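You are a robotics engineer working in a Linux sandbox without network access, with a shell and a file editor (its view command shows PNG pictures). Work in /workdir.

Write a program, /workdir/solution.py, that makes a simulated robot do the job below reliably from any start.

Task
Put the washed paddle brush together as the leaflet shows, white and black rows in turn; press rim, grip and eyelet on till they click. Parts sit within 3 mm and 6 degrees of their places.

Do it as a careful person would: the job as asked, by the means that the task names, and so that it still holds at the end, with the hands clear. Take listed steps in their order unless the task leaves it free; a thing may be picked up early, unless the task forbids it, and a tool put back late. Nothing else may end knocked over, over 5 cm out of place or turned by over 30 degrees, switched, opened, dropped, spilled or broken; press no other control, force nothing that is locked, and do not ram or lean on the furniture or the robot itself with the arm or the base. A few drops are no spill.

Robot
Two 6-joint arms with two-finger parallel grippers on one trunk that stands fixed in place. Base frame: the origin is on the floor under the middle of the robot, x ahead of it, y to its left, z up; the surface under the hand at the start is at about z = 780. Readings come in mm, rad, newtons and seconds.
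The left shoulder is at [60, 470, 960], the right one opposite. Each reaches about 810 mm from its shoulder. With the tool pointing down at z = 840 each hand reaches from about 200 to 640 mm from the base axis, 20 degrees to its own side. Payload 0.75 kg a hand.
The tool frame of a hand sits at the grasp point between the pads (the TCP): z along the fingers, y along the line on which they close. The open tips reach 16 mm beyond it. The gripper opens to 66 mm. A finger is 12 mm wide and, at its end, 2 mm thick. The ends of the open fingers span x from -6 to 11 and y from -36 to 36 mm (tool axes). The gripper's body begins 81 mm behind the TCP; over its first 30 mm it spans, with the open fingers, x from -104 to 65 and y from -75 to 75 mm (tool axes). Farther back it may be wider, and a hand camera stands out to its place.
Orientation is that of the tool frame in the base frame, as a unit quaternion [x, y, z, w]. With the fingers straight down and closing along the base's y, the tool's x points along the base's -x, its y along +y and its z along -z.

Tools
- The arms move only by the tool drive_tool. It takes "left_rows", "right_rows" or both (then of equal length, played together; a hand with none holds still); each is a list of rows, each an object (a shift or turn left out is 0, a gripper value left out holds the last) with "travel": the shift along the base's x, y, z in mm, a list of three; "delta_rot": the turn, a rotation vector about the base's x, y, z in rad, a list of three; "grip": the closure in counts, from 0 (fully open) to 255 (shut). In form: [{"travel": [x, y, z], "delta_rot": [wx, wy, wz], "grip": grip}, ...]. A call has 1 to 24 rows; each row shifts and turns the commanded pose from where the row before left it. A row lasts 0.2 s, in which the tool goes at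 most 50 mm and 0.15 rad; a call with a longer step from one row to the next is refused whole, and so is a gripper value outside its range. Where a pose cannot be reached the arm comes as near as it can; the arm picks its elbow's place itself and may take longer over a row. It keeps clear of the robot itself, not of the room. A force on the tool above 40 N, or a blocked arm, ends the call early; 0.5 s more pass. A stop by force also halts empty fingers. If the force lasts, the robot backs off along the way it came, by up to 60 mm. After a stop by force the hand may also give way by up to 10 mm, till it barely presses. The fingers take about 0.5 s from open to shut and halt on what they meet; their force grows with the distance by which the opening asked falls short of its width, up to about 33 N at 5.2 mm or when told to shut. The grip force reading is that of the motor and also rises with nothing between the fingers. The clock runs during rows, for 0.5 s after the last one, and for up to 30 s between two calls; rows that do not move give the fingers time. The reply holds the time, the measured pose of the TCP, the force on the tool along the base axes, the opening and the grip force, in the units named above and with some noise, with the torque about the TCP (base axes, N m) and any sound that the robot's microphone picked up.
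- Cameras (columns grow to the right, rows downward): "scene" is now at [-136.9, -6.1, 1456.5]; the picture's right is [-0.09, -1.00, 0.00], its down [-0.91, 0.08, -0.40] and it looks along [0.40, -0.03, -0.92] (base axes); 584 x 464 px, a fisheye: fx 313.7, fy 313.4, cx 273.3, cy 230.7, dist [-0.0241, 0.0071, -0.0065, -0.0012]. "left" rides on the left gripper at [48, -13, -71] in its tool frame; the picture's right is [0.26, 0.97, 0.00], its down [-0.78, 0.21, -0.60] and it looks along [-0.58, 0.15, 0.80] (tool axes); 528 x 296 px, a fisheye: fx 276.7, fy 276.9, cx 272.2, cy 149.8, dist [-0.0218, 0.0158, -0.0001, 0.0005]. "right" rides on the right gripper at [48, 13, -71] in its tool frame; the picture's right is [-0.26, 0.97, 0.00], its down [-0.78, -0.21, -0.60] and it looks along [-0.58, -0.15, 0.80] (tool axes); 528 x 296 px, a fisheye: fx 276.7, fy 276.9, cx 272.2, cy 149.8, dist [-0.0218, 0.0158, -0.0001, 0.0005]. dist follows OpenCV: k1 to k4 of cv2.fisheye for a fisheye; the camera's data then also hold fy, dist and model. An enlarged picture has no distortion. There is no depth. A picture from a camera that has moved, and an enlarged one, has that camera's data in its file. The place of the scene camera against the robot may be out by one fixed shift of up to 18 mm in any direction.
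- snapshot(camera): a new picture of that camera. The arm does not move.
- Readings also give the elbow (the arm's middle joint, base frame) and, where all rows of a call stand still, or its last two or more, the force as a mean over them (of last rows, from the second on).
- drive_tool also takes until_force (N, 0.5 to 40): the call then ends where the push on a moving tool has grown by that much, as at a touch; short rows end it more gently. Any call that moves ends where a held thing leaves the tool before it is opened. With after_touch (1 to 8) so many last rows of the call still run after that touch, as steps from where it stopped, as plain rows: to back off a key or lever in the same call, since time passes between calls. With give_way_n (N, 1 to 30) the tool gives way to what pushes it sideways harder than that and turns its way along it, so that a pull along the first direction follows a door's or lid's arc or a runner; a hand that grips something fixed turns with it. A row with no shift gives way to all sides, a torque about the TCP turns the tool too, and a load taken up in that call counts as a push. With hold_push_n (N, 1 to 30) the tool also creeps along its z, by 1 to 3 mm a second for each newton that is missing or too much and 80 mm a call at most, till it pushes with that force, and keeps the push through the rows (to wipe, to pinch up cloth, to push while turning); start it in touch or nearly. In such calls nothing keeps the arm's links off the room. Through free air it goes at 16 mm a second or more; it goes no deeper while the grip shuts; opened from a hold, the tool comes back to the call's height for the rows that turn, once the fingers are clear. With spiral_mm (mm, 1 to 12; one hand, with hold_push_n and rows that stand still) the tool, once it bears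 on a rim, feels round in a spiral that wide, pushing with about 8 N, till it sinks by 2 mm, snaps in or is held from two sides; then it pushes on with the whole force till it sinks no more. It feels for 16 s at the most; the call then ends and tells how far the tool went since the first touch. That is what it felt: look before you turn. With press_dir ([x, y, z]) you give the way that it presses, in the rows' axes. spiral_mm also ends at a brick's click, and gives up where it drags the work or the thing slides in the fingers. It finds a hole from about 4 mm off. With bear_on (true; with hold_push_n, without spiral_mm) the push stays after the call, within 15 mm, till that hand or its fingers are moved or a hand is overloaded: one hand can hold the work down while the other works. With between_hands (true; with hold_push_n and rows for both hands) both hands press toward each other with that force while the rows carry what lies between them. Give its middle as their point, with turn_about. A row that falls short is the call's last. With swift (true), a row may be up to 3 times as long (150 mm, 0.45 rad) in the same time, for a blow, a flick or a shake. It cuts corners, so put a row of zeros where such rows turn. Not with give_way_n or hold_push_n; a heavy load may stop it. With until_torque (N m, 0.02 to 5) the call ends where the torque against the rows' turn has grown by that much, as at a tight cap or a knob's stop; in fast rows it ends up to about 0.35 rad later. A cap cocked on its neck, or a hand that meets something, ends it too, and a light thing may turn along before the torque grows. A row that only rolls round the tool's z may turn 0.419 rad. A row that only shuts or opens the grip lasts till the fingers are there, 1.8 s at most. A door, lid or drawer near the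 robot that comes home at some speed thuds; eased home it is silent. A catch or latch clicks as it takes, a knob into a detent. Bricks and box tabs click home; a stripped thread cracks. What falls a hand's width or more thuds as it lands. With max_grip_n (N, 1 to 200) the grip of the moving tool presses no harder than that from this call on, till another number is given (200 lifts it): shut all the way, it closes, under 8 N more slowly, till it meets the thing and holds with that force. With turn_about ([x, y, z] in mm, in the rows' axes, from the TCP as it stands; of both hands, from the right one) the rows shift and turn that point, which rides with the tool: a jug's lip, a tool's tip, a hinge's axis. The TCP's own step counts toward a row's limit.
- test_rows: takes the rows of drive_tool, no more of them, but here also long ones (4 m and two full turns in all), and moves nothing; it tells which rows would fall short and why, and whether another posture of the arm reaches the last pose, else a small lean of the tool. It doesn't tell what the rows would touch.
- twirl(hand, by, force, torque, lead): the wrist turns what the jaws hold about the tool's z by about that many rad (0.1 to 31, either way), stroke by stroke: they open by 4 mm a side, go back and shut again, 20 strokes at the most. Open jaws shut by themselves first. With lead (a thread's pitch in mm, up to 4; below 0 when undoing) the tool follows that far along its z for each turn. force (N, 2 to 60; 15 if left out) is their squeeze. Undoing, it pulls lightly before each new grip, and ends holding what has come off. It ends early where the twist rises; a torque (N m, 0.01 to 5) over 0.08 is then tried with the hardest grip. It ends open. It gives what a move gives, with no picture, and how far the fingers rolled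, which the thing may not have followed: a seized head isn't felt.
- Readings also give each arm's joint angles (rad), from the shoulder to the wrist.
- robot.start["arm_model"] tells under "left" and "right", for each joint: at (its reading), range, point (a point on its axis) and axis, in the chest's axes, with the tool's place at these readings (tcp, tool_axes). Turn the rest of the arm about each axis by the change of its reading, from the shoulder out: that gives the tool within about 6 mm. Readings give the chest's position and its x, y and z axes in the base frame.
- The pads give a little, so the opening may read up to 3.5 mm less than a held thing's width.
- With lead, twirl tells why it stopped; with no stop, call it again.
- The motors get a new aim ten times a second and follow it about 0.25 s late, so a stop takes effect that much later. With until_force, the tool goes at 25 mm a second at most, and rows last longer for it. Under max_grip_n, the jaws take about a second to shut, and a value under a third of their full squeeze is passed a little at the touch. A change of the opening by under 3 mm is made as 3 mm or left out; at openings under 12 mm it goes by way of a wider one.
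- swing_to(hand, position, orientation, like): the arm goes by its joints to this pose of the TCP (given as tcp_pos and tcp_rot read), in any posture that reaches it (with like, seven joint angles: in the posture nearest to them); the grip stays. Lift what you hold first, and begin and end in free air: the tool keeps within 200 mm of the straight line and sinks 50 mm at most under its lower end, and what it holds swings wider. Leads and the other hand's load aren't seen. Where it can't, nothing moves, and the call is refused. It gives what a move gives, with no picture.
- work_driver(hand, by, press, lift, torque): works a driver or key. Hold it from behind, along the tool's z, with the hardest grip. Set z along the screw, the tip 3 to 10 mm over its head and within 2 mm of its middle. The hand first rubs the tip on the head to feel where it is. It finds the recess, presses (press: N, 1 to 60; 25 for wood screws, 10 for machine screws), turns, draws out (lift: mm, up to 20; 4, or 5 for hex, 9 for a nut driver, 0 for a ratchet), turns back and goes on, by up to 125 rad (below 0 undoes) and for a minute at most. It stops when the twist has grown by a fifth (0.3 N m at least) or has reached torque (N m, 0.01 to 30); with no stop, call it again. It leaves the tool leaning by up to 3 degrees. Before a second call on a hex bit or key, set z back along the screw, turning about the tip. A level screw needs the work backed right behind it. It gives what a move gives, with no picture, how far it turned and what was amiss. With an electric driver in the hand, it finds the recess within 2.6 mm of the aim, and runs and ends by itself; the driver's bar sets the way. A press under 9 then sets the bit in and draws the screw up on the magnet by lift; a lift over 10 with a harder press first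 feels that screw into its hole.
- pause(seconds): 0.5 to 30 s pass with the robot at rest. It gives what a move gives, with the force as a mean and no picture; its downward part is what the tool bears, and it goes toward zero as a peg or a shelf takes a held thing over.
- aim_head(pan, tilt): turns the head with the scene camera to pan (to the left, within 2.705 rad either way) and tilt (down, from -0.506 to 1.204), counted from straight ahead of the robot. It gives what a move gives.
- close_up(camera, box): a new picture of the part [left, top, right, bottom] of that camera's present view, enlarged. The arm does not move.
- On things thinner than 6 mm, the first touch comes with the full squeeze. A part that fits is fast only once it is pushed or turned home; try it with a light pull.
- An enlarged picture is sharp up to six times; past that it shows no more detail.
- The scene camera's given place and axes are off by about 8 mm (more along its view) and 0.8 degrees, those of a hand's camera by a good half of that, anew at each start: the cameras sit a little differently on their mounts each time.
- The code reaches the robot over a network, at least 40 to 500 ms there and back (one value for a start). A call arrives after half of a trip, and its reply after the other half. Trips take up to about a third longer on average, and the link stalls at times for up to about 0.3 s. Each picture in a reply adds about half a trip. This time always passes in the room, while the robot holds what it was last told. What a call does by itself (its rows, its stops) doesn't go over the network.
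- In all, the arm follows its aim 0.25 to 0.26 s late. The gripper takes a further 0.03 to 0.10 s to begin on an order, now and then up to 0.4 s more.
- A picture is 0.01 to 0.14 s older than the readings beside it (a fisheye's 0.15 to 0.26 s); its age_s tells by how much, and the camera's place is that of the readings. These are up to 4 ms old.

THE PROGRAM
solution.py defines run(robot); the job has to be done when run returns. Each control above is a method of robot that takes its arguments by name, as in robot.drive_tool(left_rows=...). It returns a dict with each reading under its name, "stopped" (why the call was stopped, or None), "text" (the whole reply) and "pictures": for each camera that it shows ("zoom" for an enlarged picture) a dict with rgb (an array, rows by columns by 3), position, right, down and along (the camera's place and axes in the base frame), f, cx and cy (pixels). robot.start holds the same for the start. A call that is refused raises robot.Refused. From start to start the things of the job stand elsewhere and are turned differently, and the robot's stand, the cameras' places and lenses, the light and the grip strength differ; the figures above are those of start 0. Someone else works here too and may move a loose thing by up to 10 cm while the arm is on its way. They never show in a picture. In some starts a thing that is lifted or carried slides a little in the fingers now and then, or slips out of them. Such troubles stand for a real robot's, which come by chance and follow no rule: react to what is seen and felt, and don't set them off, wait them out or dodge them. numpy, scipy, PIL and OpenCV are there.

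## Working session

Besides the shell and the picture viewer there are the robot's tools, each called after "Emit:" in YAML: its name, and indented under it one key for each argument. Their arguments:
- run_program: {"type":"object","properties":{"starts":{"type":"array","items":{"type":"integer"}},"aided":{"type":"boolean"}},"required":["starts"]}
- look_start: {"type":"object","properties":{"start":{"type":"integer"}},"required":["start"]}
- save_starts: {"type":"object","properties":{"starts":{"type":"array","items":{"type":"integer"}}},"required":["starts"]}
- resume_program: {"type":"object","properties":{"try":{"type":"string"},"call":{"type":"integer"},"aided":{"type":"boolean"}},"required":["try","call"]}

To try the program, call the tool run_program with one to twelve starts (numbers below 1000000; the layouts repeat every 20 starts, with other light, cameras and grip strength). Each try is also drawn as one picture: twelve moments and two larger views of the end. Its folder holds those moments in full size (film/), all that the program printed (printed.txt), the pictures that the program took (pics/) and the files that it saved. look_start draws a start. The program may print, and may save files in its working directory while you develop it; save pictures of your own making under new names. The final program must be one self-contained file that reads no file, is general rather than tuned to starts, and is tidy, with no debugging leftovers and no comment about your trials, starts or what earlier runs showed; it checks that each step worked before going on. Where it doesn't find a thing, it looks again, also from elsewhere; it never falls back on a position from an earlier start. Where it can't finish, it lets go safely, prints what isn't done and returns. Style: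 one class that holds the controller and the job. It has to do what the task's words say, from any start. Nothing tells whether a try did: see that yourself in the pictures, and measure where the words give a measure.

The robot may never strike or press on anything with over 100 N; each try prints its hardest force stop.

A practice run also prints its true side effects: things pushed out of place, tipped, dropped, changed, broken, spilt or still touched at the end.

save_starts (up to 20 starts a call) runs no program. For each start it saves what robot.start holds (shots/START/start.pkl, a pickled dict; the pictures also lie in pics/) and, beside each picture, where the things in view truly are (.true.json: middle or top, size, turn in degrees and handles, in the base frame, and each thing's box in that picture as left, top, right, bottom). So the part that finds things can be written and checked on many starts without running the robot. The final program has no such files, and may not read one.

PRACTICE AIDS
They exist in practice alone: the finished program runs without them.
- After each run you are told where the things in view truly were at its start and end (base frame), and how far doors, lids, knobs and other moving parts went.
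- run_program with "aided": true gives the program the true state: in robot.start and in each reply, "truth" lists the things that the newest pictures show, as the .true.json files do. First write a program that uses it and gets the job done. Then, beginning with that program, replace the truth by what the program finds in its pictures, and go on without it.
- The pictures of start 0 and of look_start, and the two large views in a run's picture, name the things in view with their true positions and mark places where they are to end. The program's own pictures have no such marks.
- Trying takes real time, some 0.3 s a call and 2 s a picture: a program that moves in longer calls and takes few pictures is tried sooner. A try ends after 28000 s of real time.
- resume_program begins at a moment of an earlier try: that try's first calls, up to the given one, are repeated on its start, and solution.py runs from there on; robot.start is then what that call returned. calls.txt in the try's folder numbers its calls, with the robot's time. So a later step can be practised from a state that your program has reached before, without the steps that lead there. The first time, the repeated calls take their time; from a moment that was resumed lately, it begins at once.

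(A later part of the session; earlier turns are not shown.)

View /workdir/v/m1.png

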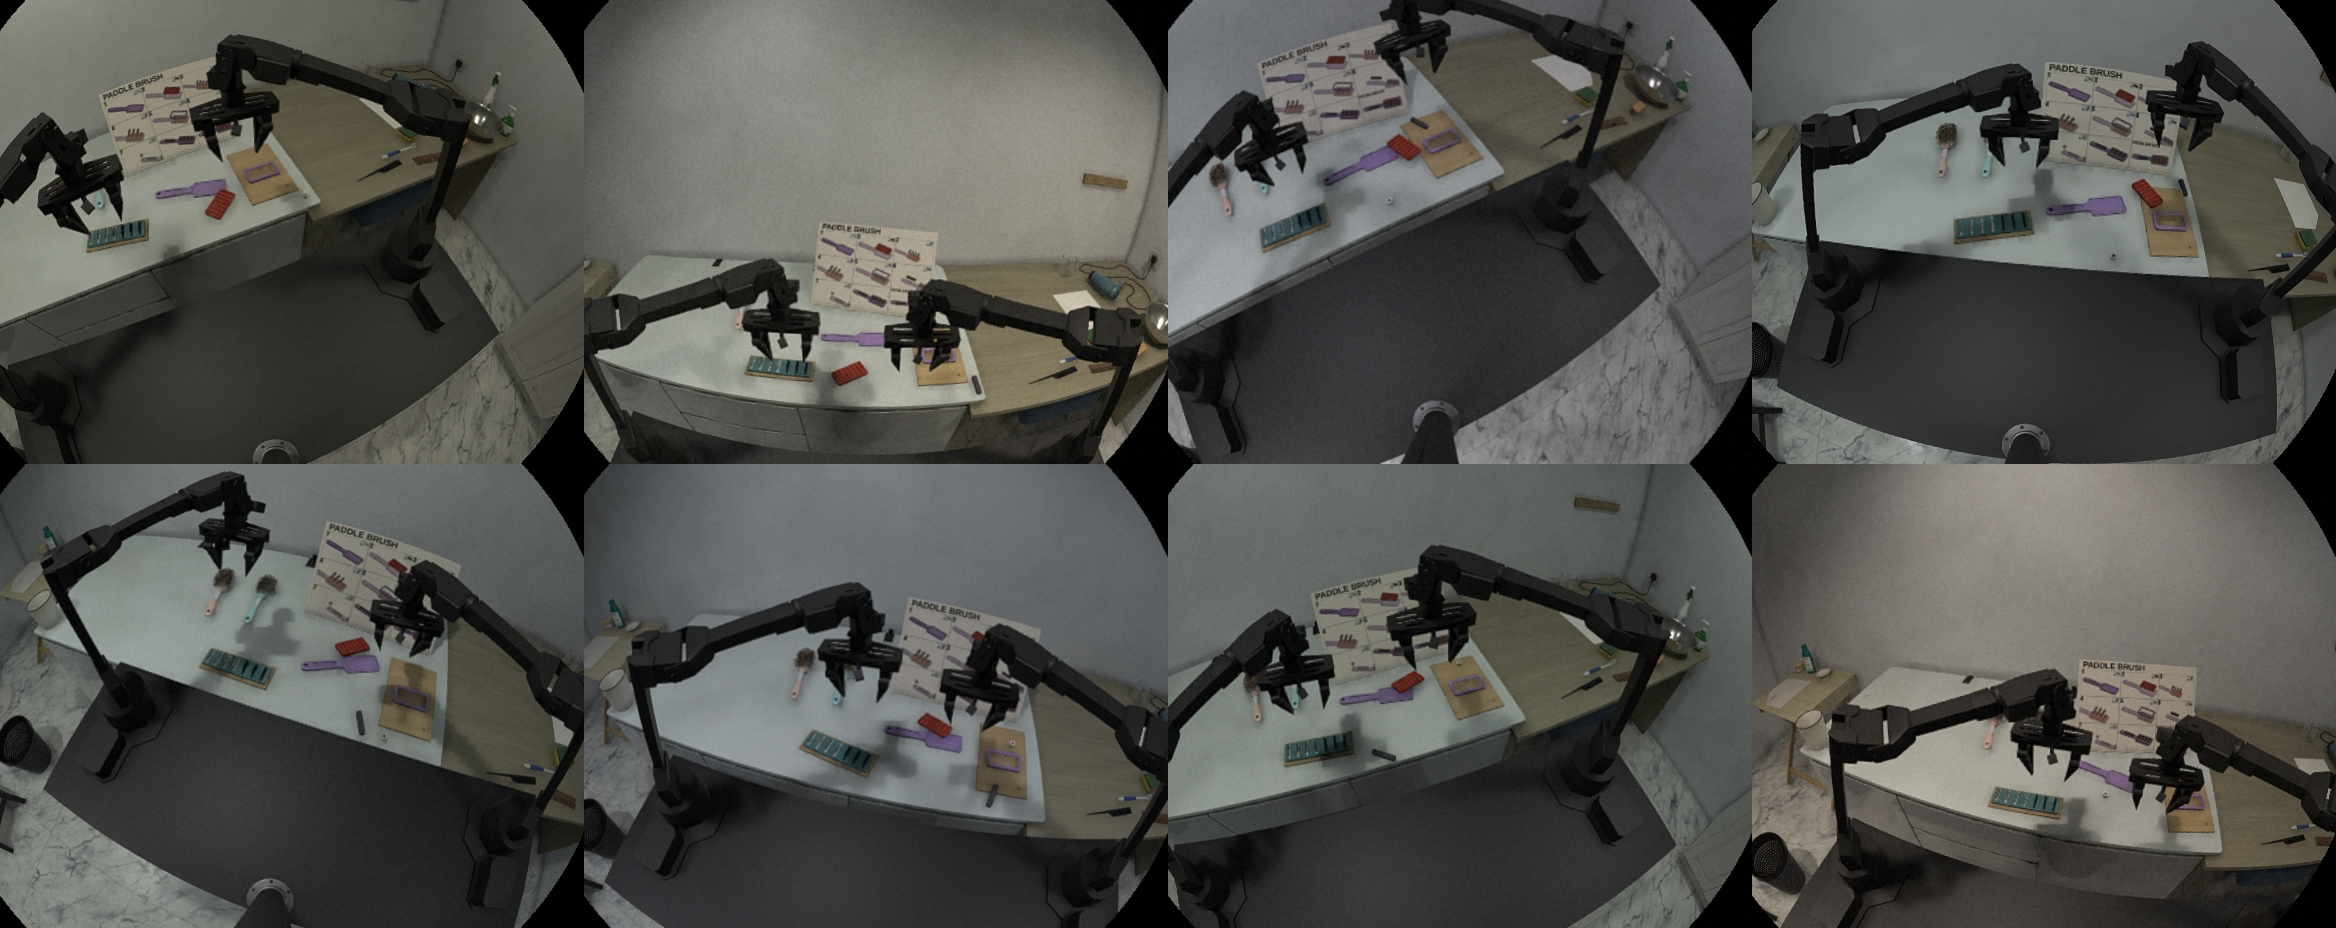

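```bash
cd /workdir; mkdir -p dev; cat > dev/base.py <<'E'
import numpy as np, cv2, pickle
from scipy.spatial.transform import Rotation as Rot
from PIL import Image
def down(yaw):
    return Rot.from_euler('z',yaw,degrees=True).as_matrix()@np.diag([-1.,1,-1])
class B:
    def __init__(s,robot):
        s.r=robot; s.last=robot.start
        s.cmd={h:s.pose(h) for h in('left','right')}
    def pose(s,h):
        return np.array(s.last[h+'_tcp_pos'],float),Rot.from_quat(s.last[h+'_tcp_rot']).as_matrix()
    def move(s,h,p,R=None,grip=None,step=35,**kw):
        p0,R0=s.cmd[h]
        if R is None:R=R0
        p=np.array(p,float)
        w=Rot.from_matrix(R@R0.T).as_rotvec();d=p-p0
        n=int(max(1,np.ceil(np.linalg.norm(d)/step),np.ceil(np.linalg.norm(w)/0.13)))
        row={'travel':(d/n).tolist(),'delta_rot':(w/n).tolist()}
        if grip is not None: row['grip']=grip
        k=n
        while k>0:
            s.last=s.r.drive_tool(**{h+'_rows':[row]*min(k,24)},**kw);k-=24
        s.cmd[h]=(p,R)
        q,Q=s.pose(h)
        print(h,'cmd',p.round(1),'got',q,'rot err',np.degrees(Rot.from_matrix(Q@R.T).as_rotvec()).round(1),'F',s.last[h+'_ft_force'],s.last['stopped'],list(s.last['pictures']),s.last['time_s'])
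        return s.last
def project(pic,P):
    d=np.atleast_2d(P)-pic['position']
    x,y,z=d@pic['right'],d@pic['down'],d@pic['along']
    if pic.get('model')=='fisheye':
        r=np.hypot(x,y);t=np.arctan2(r,z);k=pic['dist']
        td=t*(1+k[0]*t**2+k[1]*t**4+k[2]*t**6+k[3]*t**8)
        s=td/np.maximum(r,1e-9)
        return np.stack([pic['cx']+pic['f']*x*s,pic['cy']+pic['fy']*y*s],1)
    return np.stack([pic['cx']+pic['f']*x/z,pic['cy']+pic.get('fy',pic['f'])*y/z],1)
E
cat dev/base.py > solution.py; cat >> solution.py <<'E'
def run(robot):
    b=B(robot)
    print(robot.start.get('truth'))
    b.move('left',[280,450,1050],down(0))
    print(b.last['text'])
    b.move('right',[280,-450,1050],down(0))
    r=robot.aim_head(pan=0,tilt=0.65); print(r['text'],list(r['pictures']))
    r=robot.snapshot(camera='scene'); print(r['text'],list(r['pictures']))
    pic=r['pictures']['scene']
    def zoom(cam,pic,P,w,h,name):
        u,v=project(pic,P)[0]
        r=robot.close_up(camera=cam,box=[int(u-w/2),int(v-h/2),int(u+w/2),int(v+h/2)])
        z=r['pictures']['zoom']; print(name,r['text'],{k:(v if k!='rgb' else v.shape) for k,v in z.items()})
        Image.fromarray(z['rgb']).save(name+'.png')
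    zoom('scene',pic,[770,-9,913],170,130,'leaf')
    zoom('scene',pic,[800,70,970],90,65,'leaf_a')
    zoom('scene',pic,[800,-100,970],90,65,'leaf_b')
    zoom('scene',pic,[740,70,860],90,65,'leaf_c')
    zoom('scene',pic,[740,-100,860],90,65,'leaf_d')
    zoom('scene',pic,[510,55,785],100,75,'body')
    zoom('scene',pic,[418,293,788],100,75,'rack')
    zoom('scene',pic,[478,-174,787],100,75,'board')
    b.move('left',[400,290,880],down(0))
    pic=robot.snapshot(camera='left')['pictures']['left']
    zoom('left',pic,[418,293,800],300,170,'rack_h')
    zoom('left',pic,[418,293,800],120,70,'rack_h2')
    b.move('left',[500,60,880],down(0))
    pic=robot.snapshot(camera='left')['pictures']['left']
    zoom('left',pic,[510,55,785],380,210,'body_h')
    zoom('left',pic,[510,120,785],200,110,'body_h2')
    zoom('left',pic,[510,0,785],200,110,'body_h3')
    zoom('left',pic,[437,101,786],200,110,'grip_h')
    b.move('left',[280,450,1050],down(0))
    b.move('right',[480,-180,880],down(0))
    pic=robot.snapshot(camera='right')['pictures']['right']
    zoom('right',pic,[466,-176,793],260,150,'rim_h')
    zoom('right',pic,[526,-216,796],90,50,'eye_h')
    b.move('right',[570,-70,880],down(0))
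    pic=robot.snapshot(camera='right')['pictures']['right']
    zoom('right',pic,[588,-61,791],200,110,'cush_h')
E
```

```text
(no output)
```

Emit:
run_program:
  starts: [0]
  aided: true

```text
start 0: the program crashed; ended at 20 s after 19 calls; force stops 0; side effects: none; picture: runs/003_start0/film.png
truly, at the start (base frame, mm): paddle brush body middle [510.0, 55.0, 785.0], turned -90.0 degrees; pin row middle [438.0, 372.0, 803.0], turned -104.0 degrees; bristle row middle [411.0, 267.0, 802.0], turned -104.0 degrees; pin row middle [431.0, 346.0, 803.0], turned -104.0 degrees; bristle row middle [405.0, 241.0, 802.0], turned -104.0 degrees; pin row middle [425.0, 319.0, 803.0], turned -104.0 degrees; bristle row middle [398.0, 215.0, 802.0], turned -104.0 degrees; pin row middle [418.0, 293.0, 803.0], turned -104.0 degrees; slotted cushion middle [588.0, -61.0, 791.0], turned -88.0 degrees; brush rim middle [466.0, -176.0, 793.0], turned -80.0 degrees; handle grip middle [437.0, 101.0, 786.0], turned 101.0 degrees; hanging eyelet middle [526.0, -216.0, 796.0], turned -89.0 degrees; brush parts board middle [478.0, -174.0, 787.0], turned -80.0 degrees; drying rack middle [418.0, 293.0, 788.0], turned -104.0 degrees; brush leaflet middle [770.0, -9.0, 913.0], turned -83.0 degrees
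truly, at the end (base frame, mm): paddle brush body middle [510.0, 55.0, 785.0], turned -90.0 degrees; pin row middle [438.0, 372.0, 803.0], turned -104.0 degrees; bristle row middle [411.0, 267.0, 802.0], turned -104.0 degrees; pin row middle [431.0, 346.0, 803.0], turned -104.0 degrees; bristle row middle [405.0, 241.0, 802.0], turned -104.0 degrees; pin row middle [425.0, 319.0, 803.0], turned -104.0 degrees; bristle row middle [398.0, 215.0, 802.0], turned -104.0 degrees; pin row middle [418.0, 293.0, 803.0], turned -104.0 degrees; slotted cushion middle [588.0, -61.0, 791.0], turned -88.0 degrees; brush rim middle [466.0, -176.0, 793.0], turned -80.0 degrees; handle grip middle [437.0, 101.0, 786.0], turned 101.0 degrees; drying rack middle [418.0, 293.0, 788.0], turned -104.0 degrees; brush parts board middle [478.0, -174.0, 787.0], turned -80.0 degrees; brush leaflet middle [770.0, -9.0, 913.0], turned -83.0 degrees; tail comb middle [345.0, -570.0, 759.0], turned -82.0 degrees; hairbrush middle [674.0, 340.0, 796.0], turned 1.0 degrees
truly, parts that move: sideboard top drawer slides from 0 (shut) to 400 (open) mm: 0 at the start, 0 to 0 on the way, 0 at the end
ge_s': 0.221, 'rgb': (584, 584, 3)}
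body 5.52 times; it has an f, cx and cy of its own {'position': array([ -97.4,    0. , 1503.5]), 'right': array([ 0., -1.,  0.]), 'down': array([-0.6034,  0.    , -0.7975]), 'along': array([ 0.7975,  0.    , -0.6034]), 'f': 1731.3, 'cx': 406.7, 'cy': -107.3, 'age_s': 0.232, 'rgb': (584, 584, 3)}
rack 4.66 times; it has an f, cx and cy of its own {'position': array([ -97.4,    0. , 1503.5]), 'right': array([ 0., -1.,  0.]), 'down': array([-0.6034,  0.    , -0.7975]), 'along': array([ 0.7975,  0.    , -0.6034]), 'f': 1462.1, 'cx': 832.7, 'cy': -181.1, 'age_s': 0.215, 'rgb': (584, 584, 3)}
board 5.27 times; it has an f, cx and cy of its own {'position': array([ -97.4,    0. , 1503.5]), 'right': array([ 0., -1.,  0.]), 'down': array([-0.6034,  0.    , -0.7975]), 'along': array([ 0.7975,  0.    , -0.6034]), 'f': 1652.5, 'cx': -45.9, 'cy': -138.3, 'age_s': 0.236, 'rgb': (584, 584, 3)}
left cmd [400. 290. 880.] got [394.5 294.9 881.4] rot err [-0.2  0.6 -0.1] F [-2.9, 1.9, 0.7] None [] 14.9
rack_h 1.41 times; it has an f, cx and cy of its own {'position': array([347.6, 281.8, 952.7]), 'right': array([-0.254 ,  0.9672, -0.0026]), 'down': array([0.7817, 0.2069, 0.5883]), 'along': array([ 0.5695,  0.1474, -0.8086]), 'f': 389.8, 'cx': 288.8, 'cy': 363.0, 'age_s': 0.236, 'rgb': (528, 528, 3)}
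rack_h2 4.16 times; it has an f, cx and cy of its own {'position': array([347.7, 281.7, 952.7]), 'right': array([-0.254 ,  0.9672, -0.0029]), 'down': array([0.7815, 0.2069, 0.5886]), 'along': array([ 0.5698,  0.1472, -0.8084]), 'f': 1150.9, 'cx': 314.8, 'cy': 499.4, 'age_s': 0.237, 'rgb': (528, 528, 3)}
left cmd [500.  60. 880.] got [496.3  69.5 875.1] rot err [ 0.2  0.6 -0.3] F [-3.2, 2.0, 1.5] None [] 18.8
Traceback (most recent call last):
  File "solution.py", line 64, in run
    zoom('left',pic,[510,55,785],380,210,'body_h')
    ~~~~^^^^^^^^^^^^^^^^^^^^^^^^^^^^^^^^^^^^^^^^^^
  File "solution.py", line 47, in zoom
    r=robot.close_up(camera=cam,box=[int(u-w/2),int(v-h/2),int(u+w/2),int(v+h/2)])
Refused: -35 is not a number from 0 to 296
```

```bash
cd /workdir; ls -R runs/003_start0; cat runs/003_start0/calls.txt | cut -c1-200; tail -n +2 runs/003_start0/printed.txt | cut -c1-250 | head -60
```

```text
runs/003_start0:
board.png
body.png
calls.txt
film
film.png
leaf.png
leaf_a.png
leaf_b.png
leaf_c.png
leaf_d.png
pics
printed.txt
rack.png
rack_h.png
rack_h2.png
solution.py

runs/003_start0/film:
00_0s.png
01_0s.png
02_6s.png
03_6s.png
04_6s.png
05_7s.png
06_7s.png
07_15s.png
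08_15s.png
09_15s.png
10_20s.png
11_20s.png

runs/003_start0/pics:
000_left.json
000_left.png
000_right.json
000_right.png
000_scene.json
000_scene.png
005_scene.json
005_scene.png
006_zoom.json
006_zoom.png
007_zoom.json
007_zoom.png
008_zoom.json
008_zoom.png
009_zoom.json
009_zoom.png
010_zoom.json
010_zoom.png
011_zoom.json
011_zoom.png
012_zoom.json
012_zoom.png
013_zoom.json
013_zoom.png
016_left.json
016_left.png
017_zoom.json
017_zoom.png
018_zoom.json
018_zoom.png
020_left.json
020_left.png
1 2.5 s drive_tool
2 5.6 s drive_tool
3 7.2 s aim_head
4 7.5 s snapshot
5 7.8 s close_up
6 8.4 s close_up
7 9.0 s close_up
8 9.7 s close_up
9 10.3 s close_up
10 10.9 s close_up
11 11.6 s close_up
12 12.2 s close_up
13 14.9 s drive_tool
14 15.2 s snapshot
15 15.5 s close_up
16 16.1 s close_up
17 18.8 s drive_tool
18 19.1 s snapshot
left cmd [ 280.  450. 1050.] got [ 279.5  447.5 1054.4] rot err [-0.6  0.5 -0.2] F [2.8, -1.8, 2.8] None [] 2.5
time_s: 2.5
left_tcp_pos: [279.5, 447.5, 1054.4]
left_tcp_rot: [0.002, 1.0, -0.005, -0.004]
left_ft_force: [2.8, -1.8, 2.8]
left_moment: [0.05, 0.11, -0.04]
left_finger_gap: 66.0
left_grasp_force: 0.2
left_joint angles: [0.091, -0.452, 0.0, 2.028, 0.012, 1.573, 0.087]
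left_elbow: [-17.0, 477.0, 1256.1]
right_tcp_pos: [347.7, -58.3, 1034.9]
right_tcp_rot: [-0.002, 1.0, -0.008, -0.006]
right_ft_force: [-1.1, -1.8, -1.1]
right_moment: [0.07, -0.07, 0.01]
right_finger_gap: 66.0
right_grasp_force: 0.1
right_joint angles: [0.96, 0.567, 0.0, 0.826, 0.002, 1.77, 0.956]
right_elbow: [180.9, -297.1, 1181.1]
left joints allow a turn about the tool's z of: [3.142, -2.967]
chest position: [0.0, -0.1, 960.0]
chest axes: [[1.0, 0.0, 0.0], [0.0, 1.0, 0.0], [0.0, 0.0, 1.0]]
head pan, tilt: [-0.087, 1.159]
right cmd [ 280. -450. 1050.] got [ 280.9 -450.5 1055.8] rot err [ 0.8  0.  -0.2] F [2.3, 0.1, 1.4] None [] 5.6
time_s: 7.2
left_tcp_pos: [279.2, 447.9, 1054.4]
left_tcp_rot: [0.002, 1.0, -0.006, -0.002]
left_ft_force: [2.4, -0.7, 1.0]
left_moment: [0.02, 0.06, 0.02]
left_finger_gap: 66.0
left_grasp_force: 0.0
left_joint angles: [0.089, -0.457, 0.0, 2.033, 0.012, 1.569, 0.086]
left_elbow: [-19.0, 477.0, 1255.1]
right_tcp_pos: [280.4, -450.4, 1055.5]
right_tcp_rot: [0.002, 1.0, 0.007, -0.001]
right_ft_force: [2.8, 0.8, 0.7]
right_moment: [-0.03, -0.15, -0.03]
right_finger_gap: 66.0
right_grasp_force: 0.1
right_joint angles: [0.075, -0.456, 0.0, 2.028, 0.014, 1.571, 0.079]
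right_elbow: [-18.0, -476.0, 1256.0]
chest position: [0.0, -0.1, 960.0]
chest axes: [[1.0, 0.0, 0.0], [0.0, 1.0, 0.0], [0.0, 0.0, 1.0]]
head pan, tilt: [0.0, 0.648] []
taken ['scene']
leaf 3.26 times; it has an f, cx and cy of its own {'position': array([ -97.4,    0. , 1503.5]), 'right': array([ 0., -1.,  0.]), 'down': array([-0.6034,  0.    , -0.7975]), 'along': array([ 0.7975,  0.    , -0.6034]), 'f': 1023.6, 'cx': 285.7, 'cy':
leaf_a 6.30 times; it has an f, cx and cy of its own {'position': array([ -97.4,    0. , 1503.5]), 'right': array([ 0., -1.,  0.]), 'down': array([-0.6034,  0.    , -0.7975]), 'along': array([ 0.7975,  0.    , -0.6034]), 'f': 1977.5, 'cx': 431.8, 'cy
leaf_b 6.27 times; it has an f, cx and cy of its own {'position': array([ -97.4,    0. , 1503.5]), 'right': array([ 0., -1.,  0.]), 'down': array([-0.6034,  0.    , -0.7975]), 'along': array([ 0.7975,  0.    , -0.6034]), 'f': 1965.6, 'cx': 97.3, 'cy'
leaf_c 6.38 times; it has an f, cx and cy of its own {'position': array([ -97.4,    0. , 1503.5]), 'right': array([ 0., -1.,  0.]), 'down': array([-0.6034,  0.    , -0.7975]), 'along': array([ 0.7975,  0.    , -0.6034]), 'f': 2001.8, 'cx': 431.8, 'cy
leaf_d 6.35 times; it has an f, cx and cy of its own {'position': array([ -97.4,    0. , 1503.5]), 'right': array([ 0., -1.,  0.]), 'down': array([-0.6034,  0.    , -0.7975]), 'along': array([ 0.7975,  0.    , -0.6034]), 'f': 1992.6, 'cx': 104.0, 'cy
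body 5.52 times; it has an f, cx and cy of its own {'position': array([ -97.4,    0. , 1503.5]), 'right': array([ 0., -1.,  0.]), 'down': array([-0.6034,  0.    , -0.7975]), 'along': array([ 0.7975,  0.    , -0.6034]), 'f': 1731.3, 'cx': 406.7, 'cy':
rack 4.66 times; it has an f, cx and cy of its own {'position': array([ -97.4,    0. , 1503.5]), 'right': array([ 0., -1.,  0.]), 'down': array([-0.6034,  0.    , -0.7975]), 'along': array([ 0.7975,  0.    , -0.6034]), 'f': 1462.1, 'cx': 832.7, 'cy':
board 5.27 times; it has an f, cx and cy of its own {'position': array([ -97.4,    0. , 1503.5]), 'right': array([ 0., -1.,  0.]), 'down': array([-0.6034,  0.    , -0.7975]), 'along': array([ 0.7975,  0.    , -0.6034]), 'f': 1652.5, 'cx': -45.9, 'cy'
left cmd [400. 290. 880.] got [394.5 294.9 881.4] rot err [-0.2  0.6 -0.1] F [-2.9, 1.9, 0.7] None [] 14.9
rack_h 1.41 times; it has an f, cx and cy of its own {'position': array([347.6, 281.8, 952.7]), 'right': array([-0.254 ,  0.9672, -0.0026]), 'down': array([0.7817, 0.2069, 0.5883]), 'along': array([ 0.5695,  0.1474, -0.8086]), 'f': 389.8, 'cx': 288.8
rack_h2 4.16 times; it has an f, cx and cy of its own {'position': array([347.7, 281.7, 952.7]), 'right': array([-0.254 ,  0.9672, -0.0029]), 'down': array([0.7815, 0.2069, 0.5886]), 'along': array([ 0.5698,  0.1472, -0.8084]), 'f': 1150.9, 'cx': 314
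left cmd [500.  60. 880.] got [496.3  69.5 875.1] rot err [ 0.2  0.6 -0.3] F [-3.2, 2.0, 1.5] None [] 18.8
Traceback (most recent call last):
```

View /workdir/runs/003_start0/leaf.png

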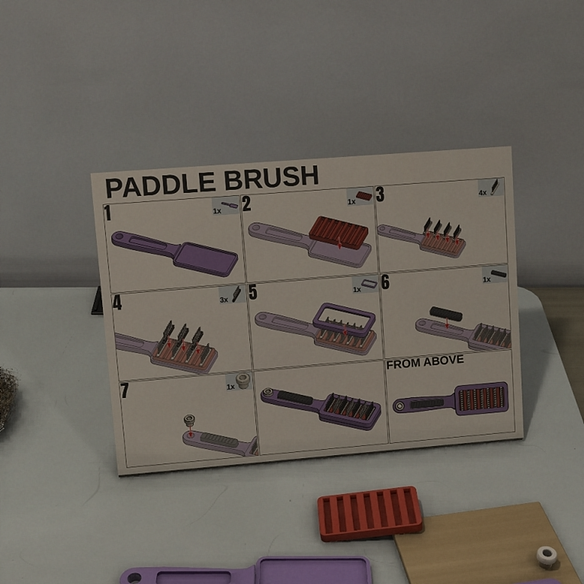

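```bash
cd /workdir; cat > dev/mont.py <<'E'
import sys
from PIL import Image
import numpy as np
out,cols=sys.argv[1],int(sys.argv[2])
ims=[Image.open(f).convert('RGB') for f in sys.argv[3:]]
w=max(i.width for i in ims);h=max(i.height for i in ims)
W=Image.new('RGB',(w*cols,h*((len(ims)+cols-1)//cols)))
for k,i in enumerate(ims):
    a=np.asarray(i).astype(float); a=np.clip(a*min(2.0,235/max(1,np.percentile(a,99.5))),0,255)
    W.paste(Image.fromarray(a.astype('uint8')),(w*(k%cols),h*(k//cols)))
W.save(out)
E
cd runs/003_start0; python3 ../../dev/mont.py ../../v/a.png 2 leaf_a.png leaf_b.png leaf_c.png leaf_d.png; python3 ../../dev/mont.py ../../v/b.png 3 body.png rack.png board.png rack_h.png rack_h2.png pics/020_left.png
```

```text
(no output)
```

View /workdir/v/a.png

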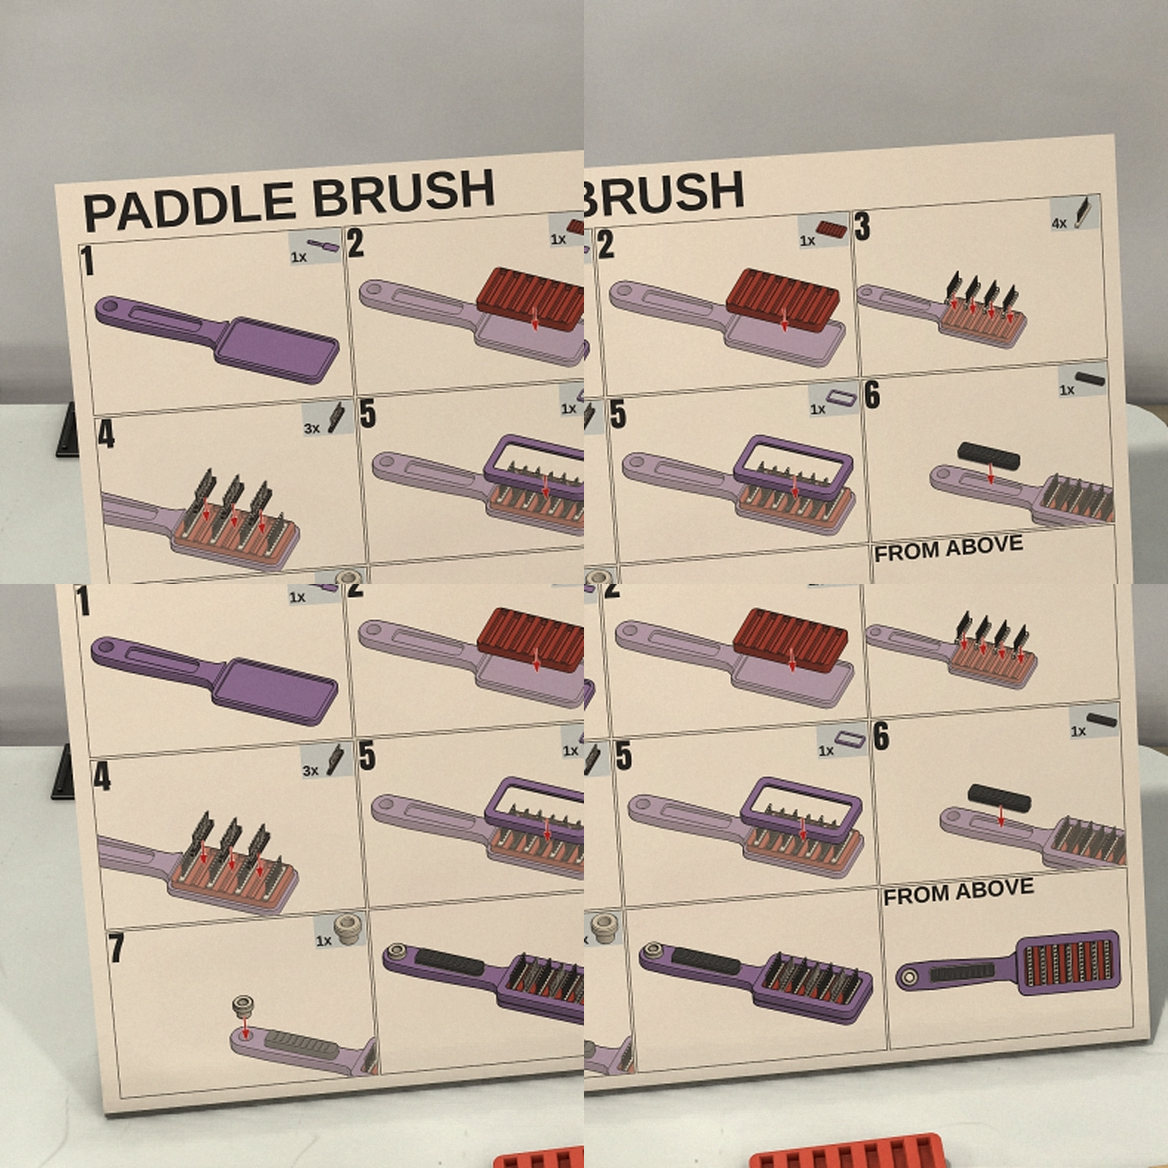

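View /workdir/v/b.png

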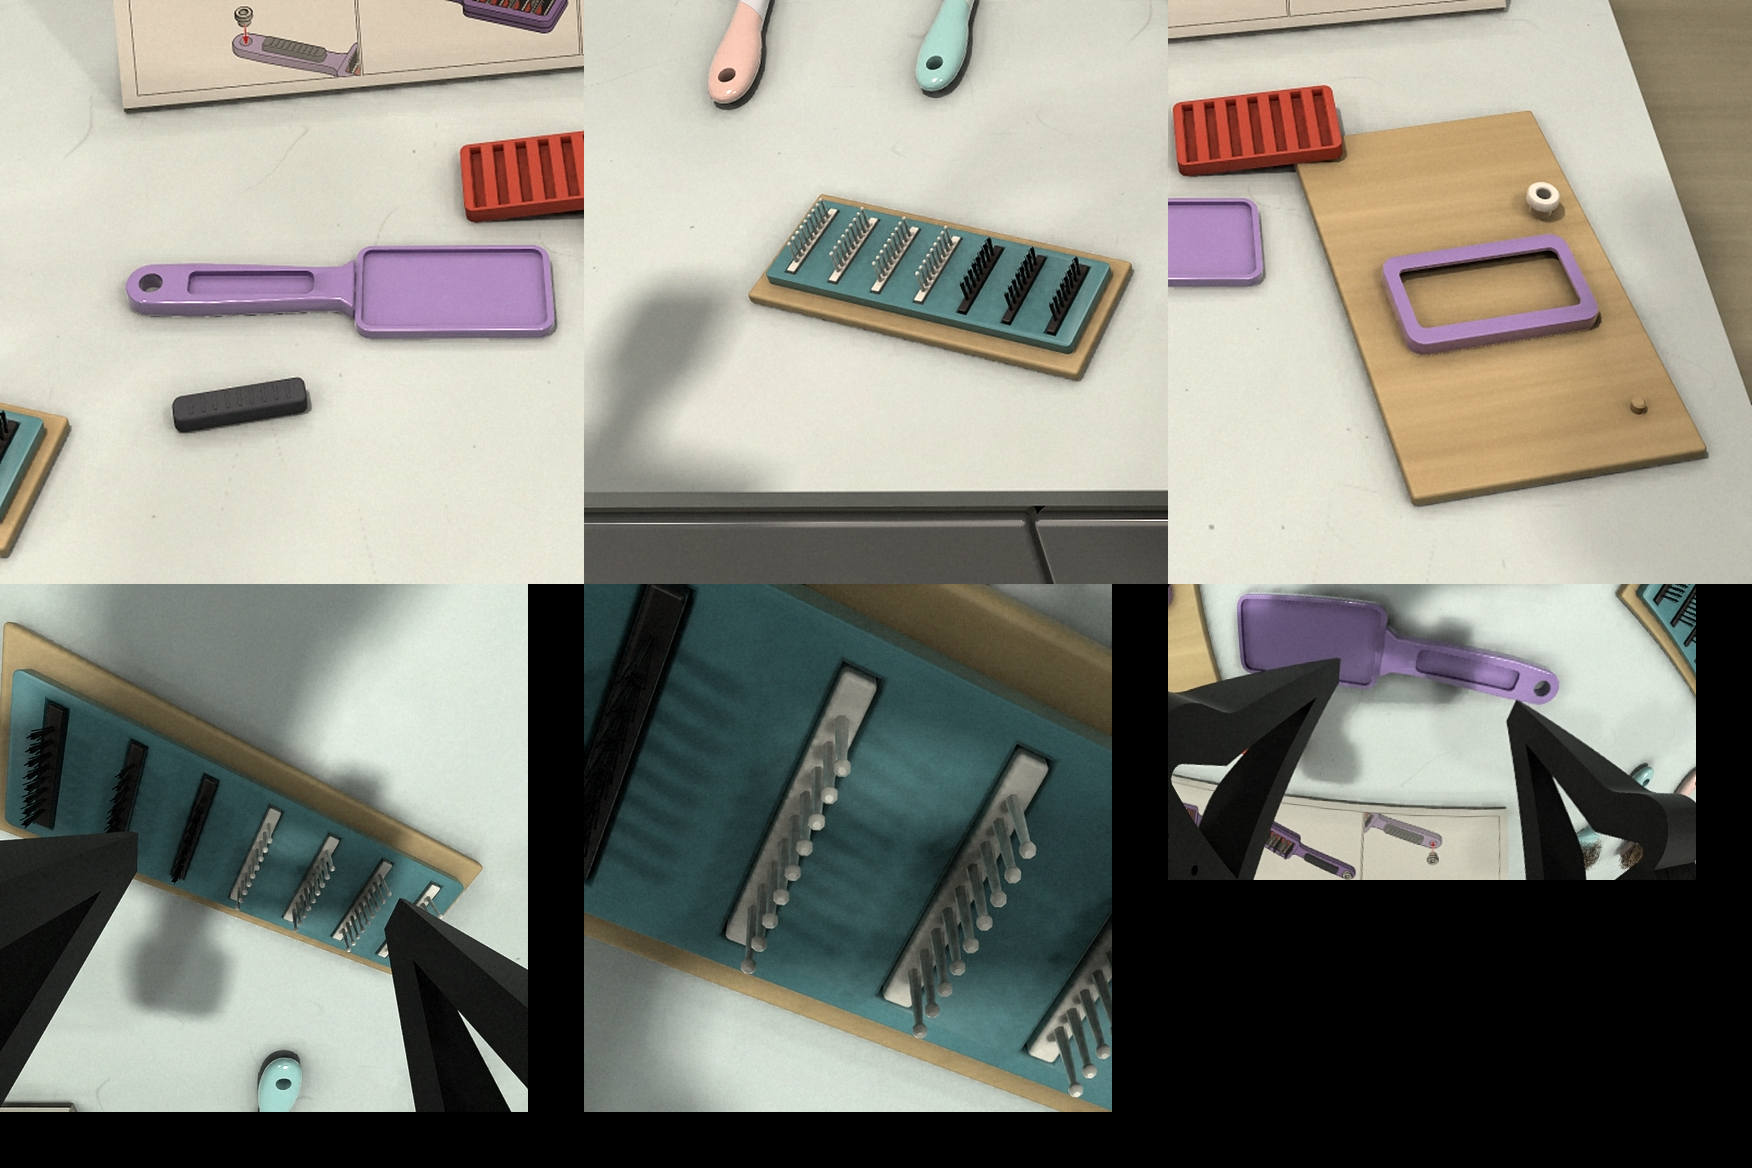

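```bash
cd /workdir; cat >> dev/base.py <<'E'
def tool(yaw,pitch=0,roll=0):
    return down(yaw)@Rot.from_euler('yx',[pitch,roll],degrees=True).as_matrix()
class C(B):
    def cam(s,h):
        if not hasattr(s,'cams'):
            s.cams={}
            for k in('left','right'):
                p=s.r.start['pictures'][k]
                t=np.array(s.r.start[k+'_tcp_pos']);R=Rot.from_quat(s.r.start[k+'_tcp_rot']).as_matrix()
                s.cams[k]=(R.T@(p['position']-t),R.T@np.stack([p['right'],p['down'],p['along']],1),p)
        return s.cams[h]
    def pic(s,h):
        c,A,p=s.cam(h);t,R=s.pose(h)
        q=dict(p);q['position']=t+R@c;M=R@A;q['right'],q['down'],q['along']=M.T
        return q
    def zoom(s,h,P,size,name):
        pic=s.pic(h) if h!='scene' else s.scene
        H,W=pic['rgb'].shape[:2]
        u,v=project(pic,np.array(P,float))[0]
        w=size*pic['f']/np.linalg.norm(np.array(P)-pic['position'])/2
        box=[int(max(0,u-w)),int(max(0,v-w)),int(min(W,u+w)),int(min(H,v+w))]
        if box[2]-box[0]<8 or box[3]-box[1]<8: print('no box',name);return
        z=s.r.close_up(camera=h,box=box)['pictures']['zoom']
        print(name,box,z['f'],z['cx'],z['cy'])
        Image.fromarray(z['rgb']).save(name+'.png')
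        pickle.dump((z,{k:v for k,v in s.last.items() if k!='pictures'}),open(name+'.pkl','wb'))
    def view(s,h,P,R,dist,off=18):
        c,A,_=s.cam(h)
        ray=A@np.array([0,-np.sin(np.radians(off)),np.cos(np.radians(off))])
        t=np.array(P)-R@(c+dist*ray)
        s.move(h,t,R)
        s.move(h,t+(t-s.pose(h)[0])*0.7,R)
        s.last=s.r.pause(seconds=0.5)
E
cat dev/base.py > solution.py; cat >> solution.py <<'E'
def run(robot):
    b=C(robot)
    b.move('right',[280,-450,1050],down(0))
    for i,(yaw,pitch) in enumerate([(0,0),(-90,0),(0,-25),(-90,-30)]):
        R=tool(yaw,pitch)
        b.view('left',[510,-6,785],R,150); b.zoom('left',[510,-6,785],130,f'head{i}')
        b.view('left',[510,110,785],R,150); b.zoom('left',[510,110,785],140,f'handle{i}')
        if i<2:b.zoom('left',[510,155,787],45,f'hole{i}')
        b.view('left',[437,101,786],R,140); b.zoom('left',[437,101,786],85,f'grip{i}')
        b.view('left',[415,280,800],R,140); b.zoom('left',[415,280,800],85,f'rows{i}')
        b.move('left',[400,250,950],R)
    b.move('left',[280,450,1050],down(0))
    for i,(yaw,pitch) in enumerate([(0,0),(90,0),(0,-25),(90,-30)]):
        R=tool(yaw,pitch)
        b.view('right',[466,-176,793],R,150); b.zoom('right',[466,-176,793],130,f'rim{i}')
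        b.view('right',[526,-216,796],R,130); b.zoom('right',[526,-216,796],35,f'eye{i}')
        b.view('right',[588,-61,791],R,140); b.zoom('right',[588,-61,791],120,f'cush{i}')
        b.move('right',[450,-200,950],R)
E
```

```text
(no output)
```

Emit:
run_program:
  starts: [0]

```text
start 0: the program ran to its end; ended at 178 s after 122 calls; force stops 3, the hardest at 40 N; side effects: none; picture: runs/004_start0/film.png
truly, at the start (base frame, mm): paddle brush body middle [510.0, 55.0, 785.0], turned -90.0 degrees; pin row middle [438.0, 372.0, 803.0], turned -104.0 degrees; bristle row middle [411.0, 267.0, 802.0], turned -104.0 degrees; pin row middle [431.0, 346.0, 803.0], turned -104.0 degrees; bristle row middle [405.0, 241.0, 802.0], turned -104.0 degrees; pin row middle [425.0, 319.0, 803.0], turned -104.0 degrees; bristle row middle [398.0, 215.0, 802.0], turned -104.0 degrees; pin row middle [418.0, 293.0, 803.0], turned -104.0 degrees; slotted cushion middle [588.0, -61.0, 791.0], turned -88.0 degrees; brush rim middle [466.0, -176.0, 793.0], turned -80.0 degrees; handle grip middle [437.0, 101.0, 786.0], turned 101.0 degrees; hanging eyelet middle [526.0, -216.0, 796.0], turned -89.0 degrees; brush parts board middle [478.0, -174.0, 787.0], turned -80.0 degrees; drying rack middle [418.0, 293.0, 788.0], turned -104.0 degrees; brush leaflet middle [770.0, -9.0, 913.0], turned -83.0 degrees
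truly, at the end (base frame, mm): paddle brush body middle [510.0, 55.0, 785.0], turned -90.0 degrees; pin row middle [438.0, 372.0, 803.0], turned -104.0 degrees; bristle row middle [411.0, 267.0, 802.0], turned -104.0 degrees; pin row middle [431.0, 346.0, 803.0], turned -104.0 degrees; bristle row middle [405.0, 241.0, 802.0], turned -104.0 degrees; pin row middle [425.0, 319.0, 803.0], turned -104.0 degrees; bristle row middle [398.0, 215.0, 802.0], turned -104.0 degrees; pin row middle [418.0, 293.0, 803.0], turned -104.0 degrees; slotted cushion middle [576.0, -77.0, 791.0], turned -92.0 degrees; brush rim middle [454.0, -195.0, 793.0], turned -79.0 degrees; handle grip middle [437.0, 101.0, 786.0], turned 101.0 degrees; hanging eyelet middle [514.0, -234.0, 796.0], turned -88.0 degrees; brush parts board middle [466.0, -193.0, 787.0], turned -79.0 degrees; tail comb middle [345.0, -570.0, 759.0], turned -82.0 degrees
truly, parts that move: sideboard top drawer slides from 0 (shut) to 400 (open) mm: 0 at the start, 0 to 0 on the way, 0 at the end
] F [1.5, 1.0, -1.7] stopped in row 2 (right hand): the force on the tool passed its limit at 40 N (the readings are from after the stop); the commanded pose is now the measured one [] 132.1
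no box eye1
right cmd [589.6 -56.  852.3] got [ 609.9 -166.1  894.8] rot err [  5.5 -10.  -32.3] F [-13.6, -7.1, 8.8] None [] 134.4
right cmd [575.3  21.1 822.6] got [ 604.4 -159.7  878.5] rot err [  4.4  -9.  -32.1] F [-4.8, -2.7, 8.2] None [] 135.4
cush1 [320, 34, 481, 196] 614.2 -108.0 374.5
right cmd [ 450. -200.  950.] got [ 476.3 -385.3  960.2] rot err [  1.8  -6.1 -32.5] F [4.1, 1.1, 0.4] None [] 140.0
right cmd [ 437.9 -176.7  858. ] got [ 462.3 -360.3  876.7] rot err [  6.8  -2.3 -32.3] F [0.5, -0.1, 1.1] None [] 143.4
right cmd [420.8 -48.2 844.9] got [ 440.6 -237.6  859.9] rot err [  6.6  -1.7 -32. ] F [-2.0, -2.5, 0.1] None [] 145.0
rim2 [239, 0, 494, 98] 390.5 52.4 461.4
right cmd [ 511.4 -218.4  846.4] got [ 530.5 -405.3  861.3] rot err [  6.4  -1.5 -32.5] F [-3.9, -1.4, 1.0] None [] 148.8
right cmd [498.1 -87.6 836. ] got [ 518.5 -274.3  848.6] rot err [  6.5  -1.7 -32.1] F [-3.2, -2.3, 1.1] None [] 150.3
no box eye2
right cmd [566.7 -62.6 848.7] got [ 586.9 -249.8  861.2] rot err [  6.2  -1.8 -32.2] F [-3.3, -1.9, 0.2] None [] 153.0
right cmd [552.5  68.5 839.9] got [ 573.1 -115.9  851.1] rot err [  6.   -1.9 -31.7] F [-6.0, -5.0, 0.4] None [] 154.6
cush2 [222, 0, 480, 98] 406.7 83.4 462.8
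right cmd [ 450. -200.  950.] got [ 472.8 -384.2  961.7] rot err [  6.   -1.2 -32.5] F [3.7, 1.2, -0.5] None [] 158.9
right cmd [ 466.7 -209.7  855.3] got [ 487.8 -391.9  871.2] rot err [  2.   10.5 -31.5] F [-3.5, 0.1, 0.9] None [] 162.3
right cmd [452.  -82.1 844.1] got [ 471.3 -266.8  861.4] rot err [  1.8  10.5 -31.1] F [-3.1, -0.8, 1.1] None [] 163.9
rim3 [244, 0, 431, 169] 617.2 70.3 455.2
right cmd [ 528.4 -234.9  844.9] got [ 547.5 -421.4  858.1] rot err [  2.4  10.6 -32. ] F [-3.6, 1.4, 1.6] None [] 167.5
right cmd [ 515.  -104.3  835.7] got [ 533.5 -288.3  846.3] rot err [  1.8  10.7 -31.1] F [0.2, 0.1, 0.6] None [] 169.0
eye3 [308, 55, 366, 113] 1969.7 -229.2 764.2
right cmd [589.6 -87.3 846.6] got [ 608.3 -272.   858. ] rot err [  2.1  10.6 -31.7] F [-6.1, -0.9, 1.4] None [] 172.2
right cmd [576.5  42.  838.6] got [ 595.  -139.2  848. ] rot err [  1.7  10.5 -31.4] F [-6.7, -3.4, 0.3] None [] 173.7
cush3 [244, 0, 433, 174] 608.5 69.4 447.0
right cmd [ 450. -200.  950.] got [ 473.8 -383.2  960.8] rot err [  2.   11.1 -31.8] F [4.5, -0.7, -1.2] None [] 178.2
```

```bash
cd /workdir; d=$(ls -d runs/*start0 | tail -1); grep -v cmd $d/printed.txt | head -40;  grep cmd $d/printed.txt | head -12; cd $d; python3 ../../dev/mont.py ../../v/a.png 4 head?.png handle?.png hole?.png grip[03].png
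```

```text
head0 [112, 7, 278, 173] 691.2 511.7 458.8
handle0 [119, 0, 326, 181] 568.9 402.3 424.3
hole0 [255, 60, 321, 126] 1969.7 144.6 684.8
grip0 [150, 21, 283, 153] 941.5 488.0 515.1
rows0 [148, 18, 281, 151] 929.7 494.5 523.4
head1 [246, 40, 404, 198] 808.2 81.1 372.3
handle1 [217, 9, 408, 201] 639.6 143.6 396.7
hole1 [301, 15, 367, 82] 1722.7 -166.6 961.0
grip1 [254, 46, 376, 169] 1077.3 76.2 449.1
rows1 [260, 49, 383, 173] 1063.9 50.5 432.9
head2 [133, 0, 313, 148] 665.6 417.3 490.4
handle2 [122, 0, 314, 158] 613.8 423.2 464.6
grip2 [152, 0, 272, 117] 984.9 523.4 645.1
rows2 [147, 0, 270, 121] 951.2 530.1 627.1
head3 [224, 0, 405, 162] 669.2 131.6 471.1
handle3 [233, 0, 419, 164] 636.6 101.3 463.1
grip3 [267, 16, 385, 134] 1040.1 26.7 587.0
rows3 [265, 16, 387, 137] 1016.3 31.4 575.0
rim0 [155, 0, 391, 180] 512.9 261.6 401.4
eye0 [237, 27, 311, 100] 1769.3 251.2 850.1
cush0 [300, 0, 468, 138] 590.4 -59.8 501.0
rim1 [159, 0, 459, 183] 372.2 182.4 375.3
no box eye1
cush1 [320, 34, 481, 196] 614.2 -108.0 374.5
rim2 [239, 0, 494, 98] 390.5 52.4 461.4
no box eye2
cush2 [222, 0, 480, 98] 406.7 83.4 462.8
rim3 [244, 0, 431, 169] 617.2 70.3 455.2
eye3 [308, 55, 366, 113] 1969.7 -229.2 764.2
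cush3 [244, 0, 433, 174] 608.5 69.4 447.0
right cmd [ 280. -450. 1050.] got [ 280.1 -450.2 1057.3] rot err [ 0.7 -0.1 -0.3] F [3.8, 1.3, 1.6] None [] 3.1
left cmd [512.2  -4.7 856.4] got [461.9  42.9 906. ] rot err [ 0.3  0.3 -0.2] F [-1.7, 1.8, 0.8] None [] 5.8
left cmd [547.4 -38.  821.6] got [462.1  42.7 906. ] rot err [ 0.3  0.2 -0.2] F [-0.8, 0.3, 0.5] None [] 6.8
left cmd [512.2 111.3 856.4] got [427.6 191.2 936.1] rot err [0.6 0.9 0. ] F [5.1, -4.4, -0.5] None [] 10.6
left cmd [571.4  55.4 800.5] got [484.3 138.5 886.2] rot err [ 0.1  0.5 -0.2] F [-4.5, 4.8, -1.5] None [] 11.9
left cmd [442.3 103.1 847.9] got [359.2 182.9 929.9] rot err [ 0.6  0.8 -0.3] F [4.2, -3.3, 0.0] None [] 16.1
left cmd [500.4  47.2 790.5] got [409.2 131.6 874.9] rot err [ 0.3  0.5 -0.2] F [-3.6, 3.8, 0.0] None [] 17.5
left cmd [420.3 282.1 861.9] got [334.6 358.6 948.3] rot err [-0.2  0.3 -0.2] F [3.2, -1.9, -0.5] None [] 21.7
left cmd [480.2 228.5 801.4] got [388.7 311.8 889.1] rot err [-0.1  0.6 -0.2] F [-3.1, 2.6, 0.0] None [] 23.1
left cmd [400. 250. 950.] got [ 316.6  332.3 1032.3] rot err [ 0.1  1.  -0.2] F [0.0, 0.1, -2.3] None [] 26.7
left cmd [511.3  -8.2 856.4] got [424.2  74.8 941.3] rot err [0.6 1.5 0.3] F [-3.9, 4.4, -0.9] None [] 30.2
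left cmd [572.3 -66.3 796.9] got [455.3  42.7 908.7] rot err [ 0.4  1.4 -0. ] F [-2.6, 3.6, 1.2] None [] 31.4
```

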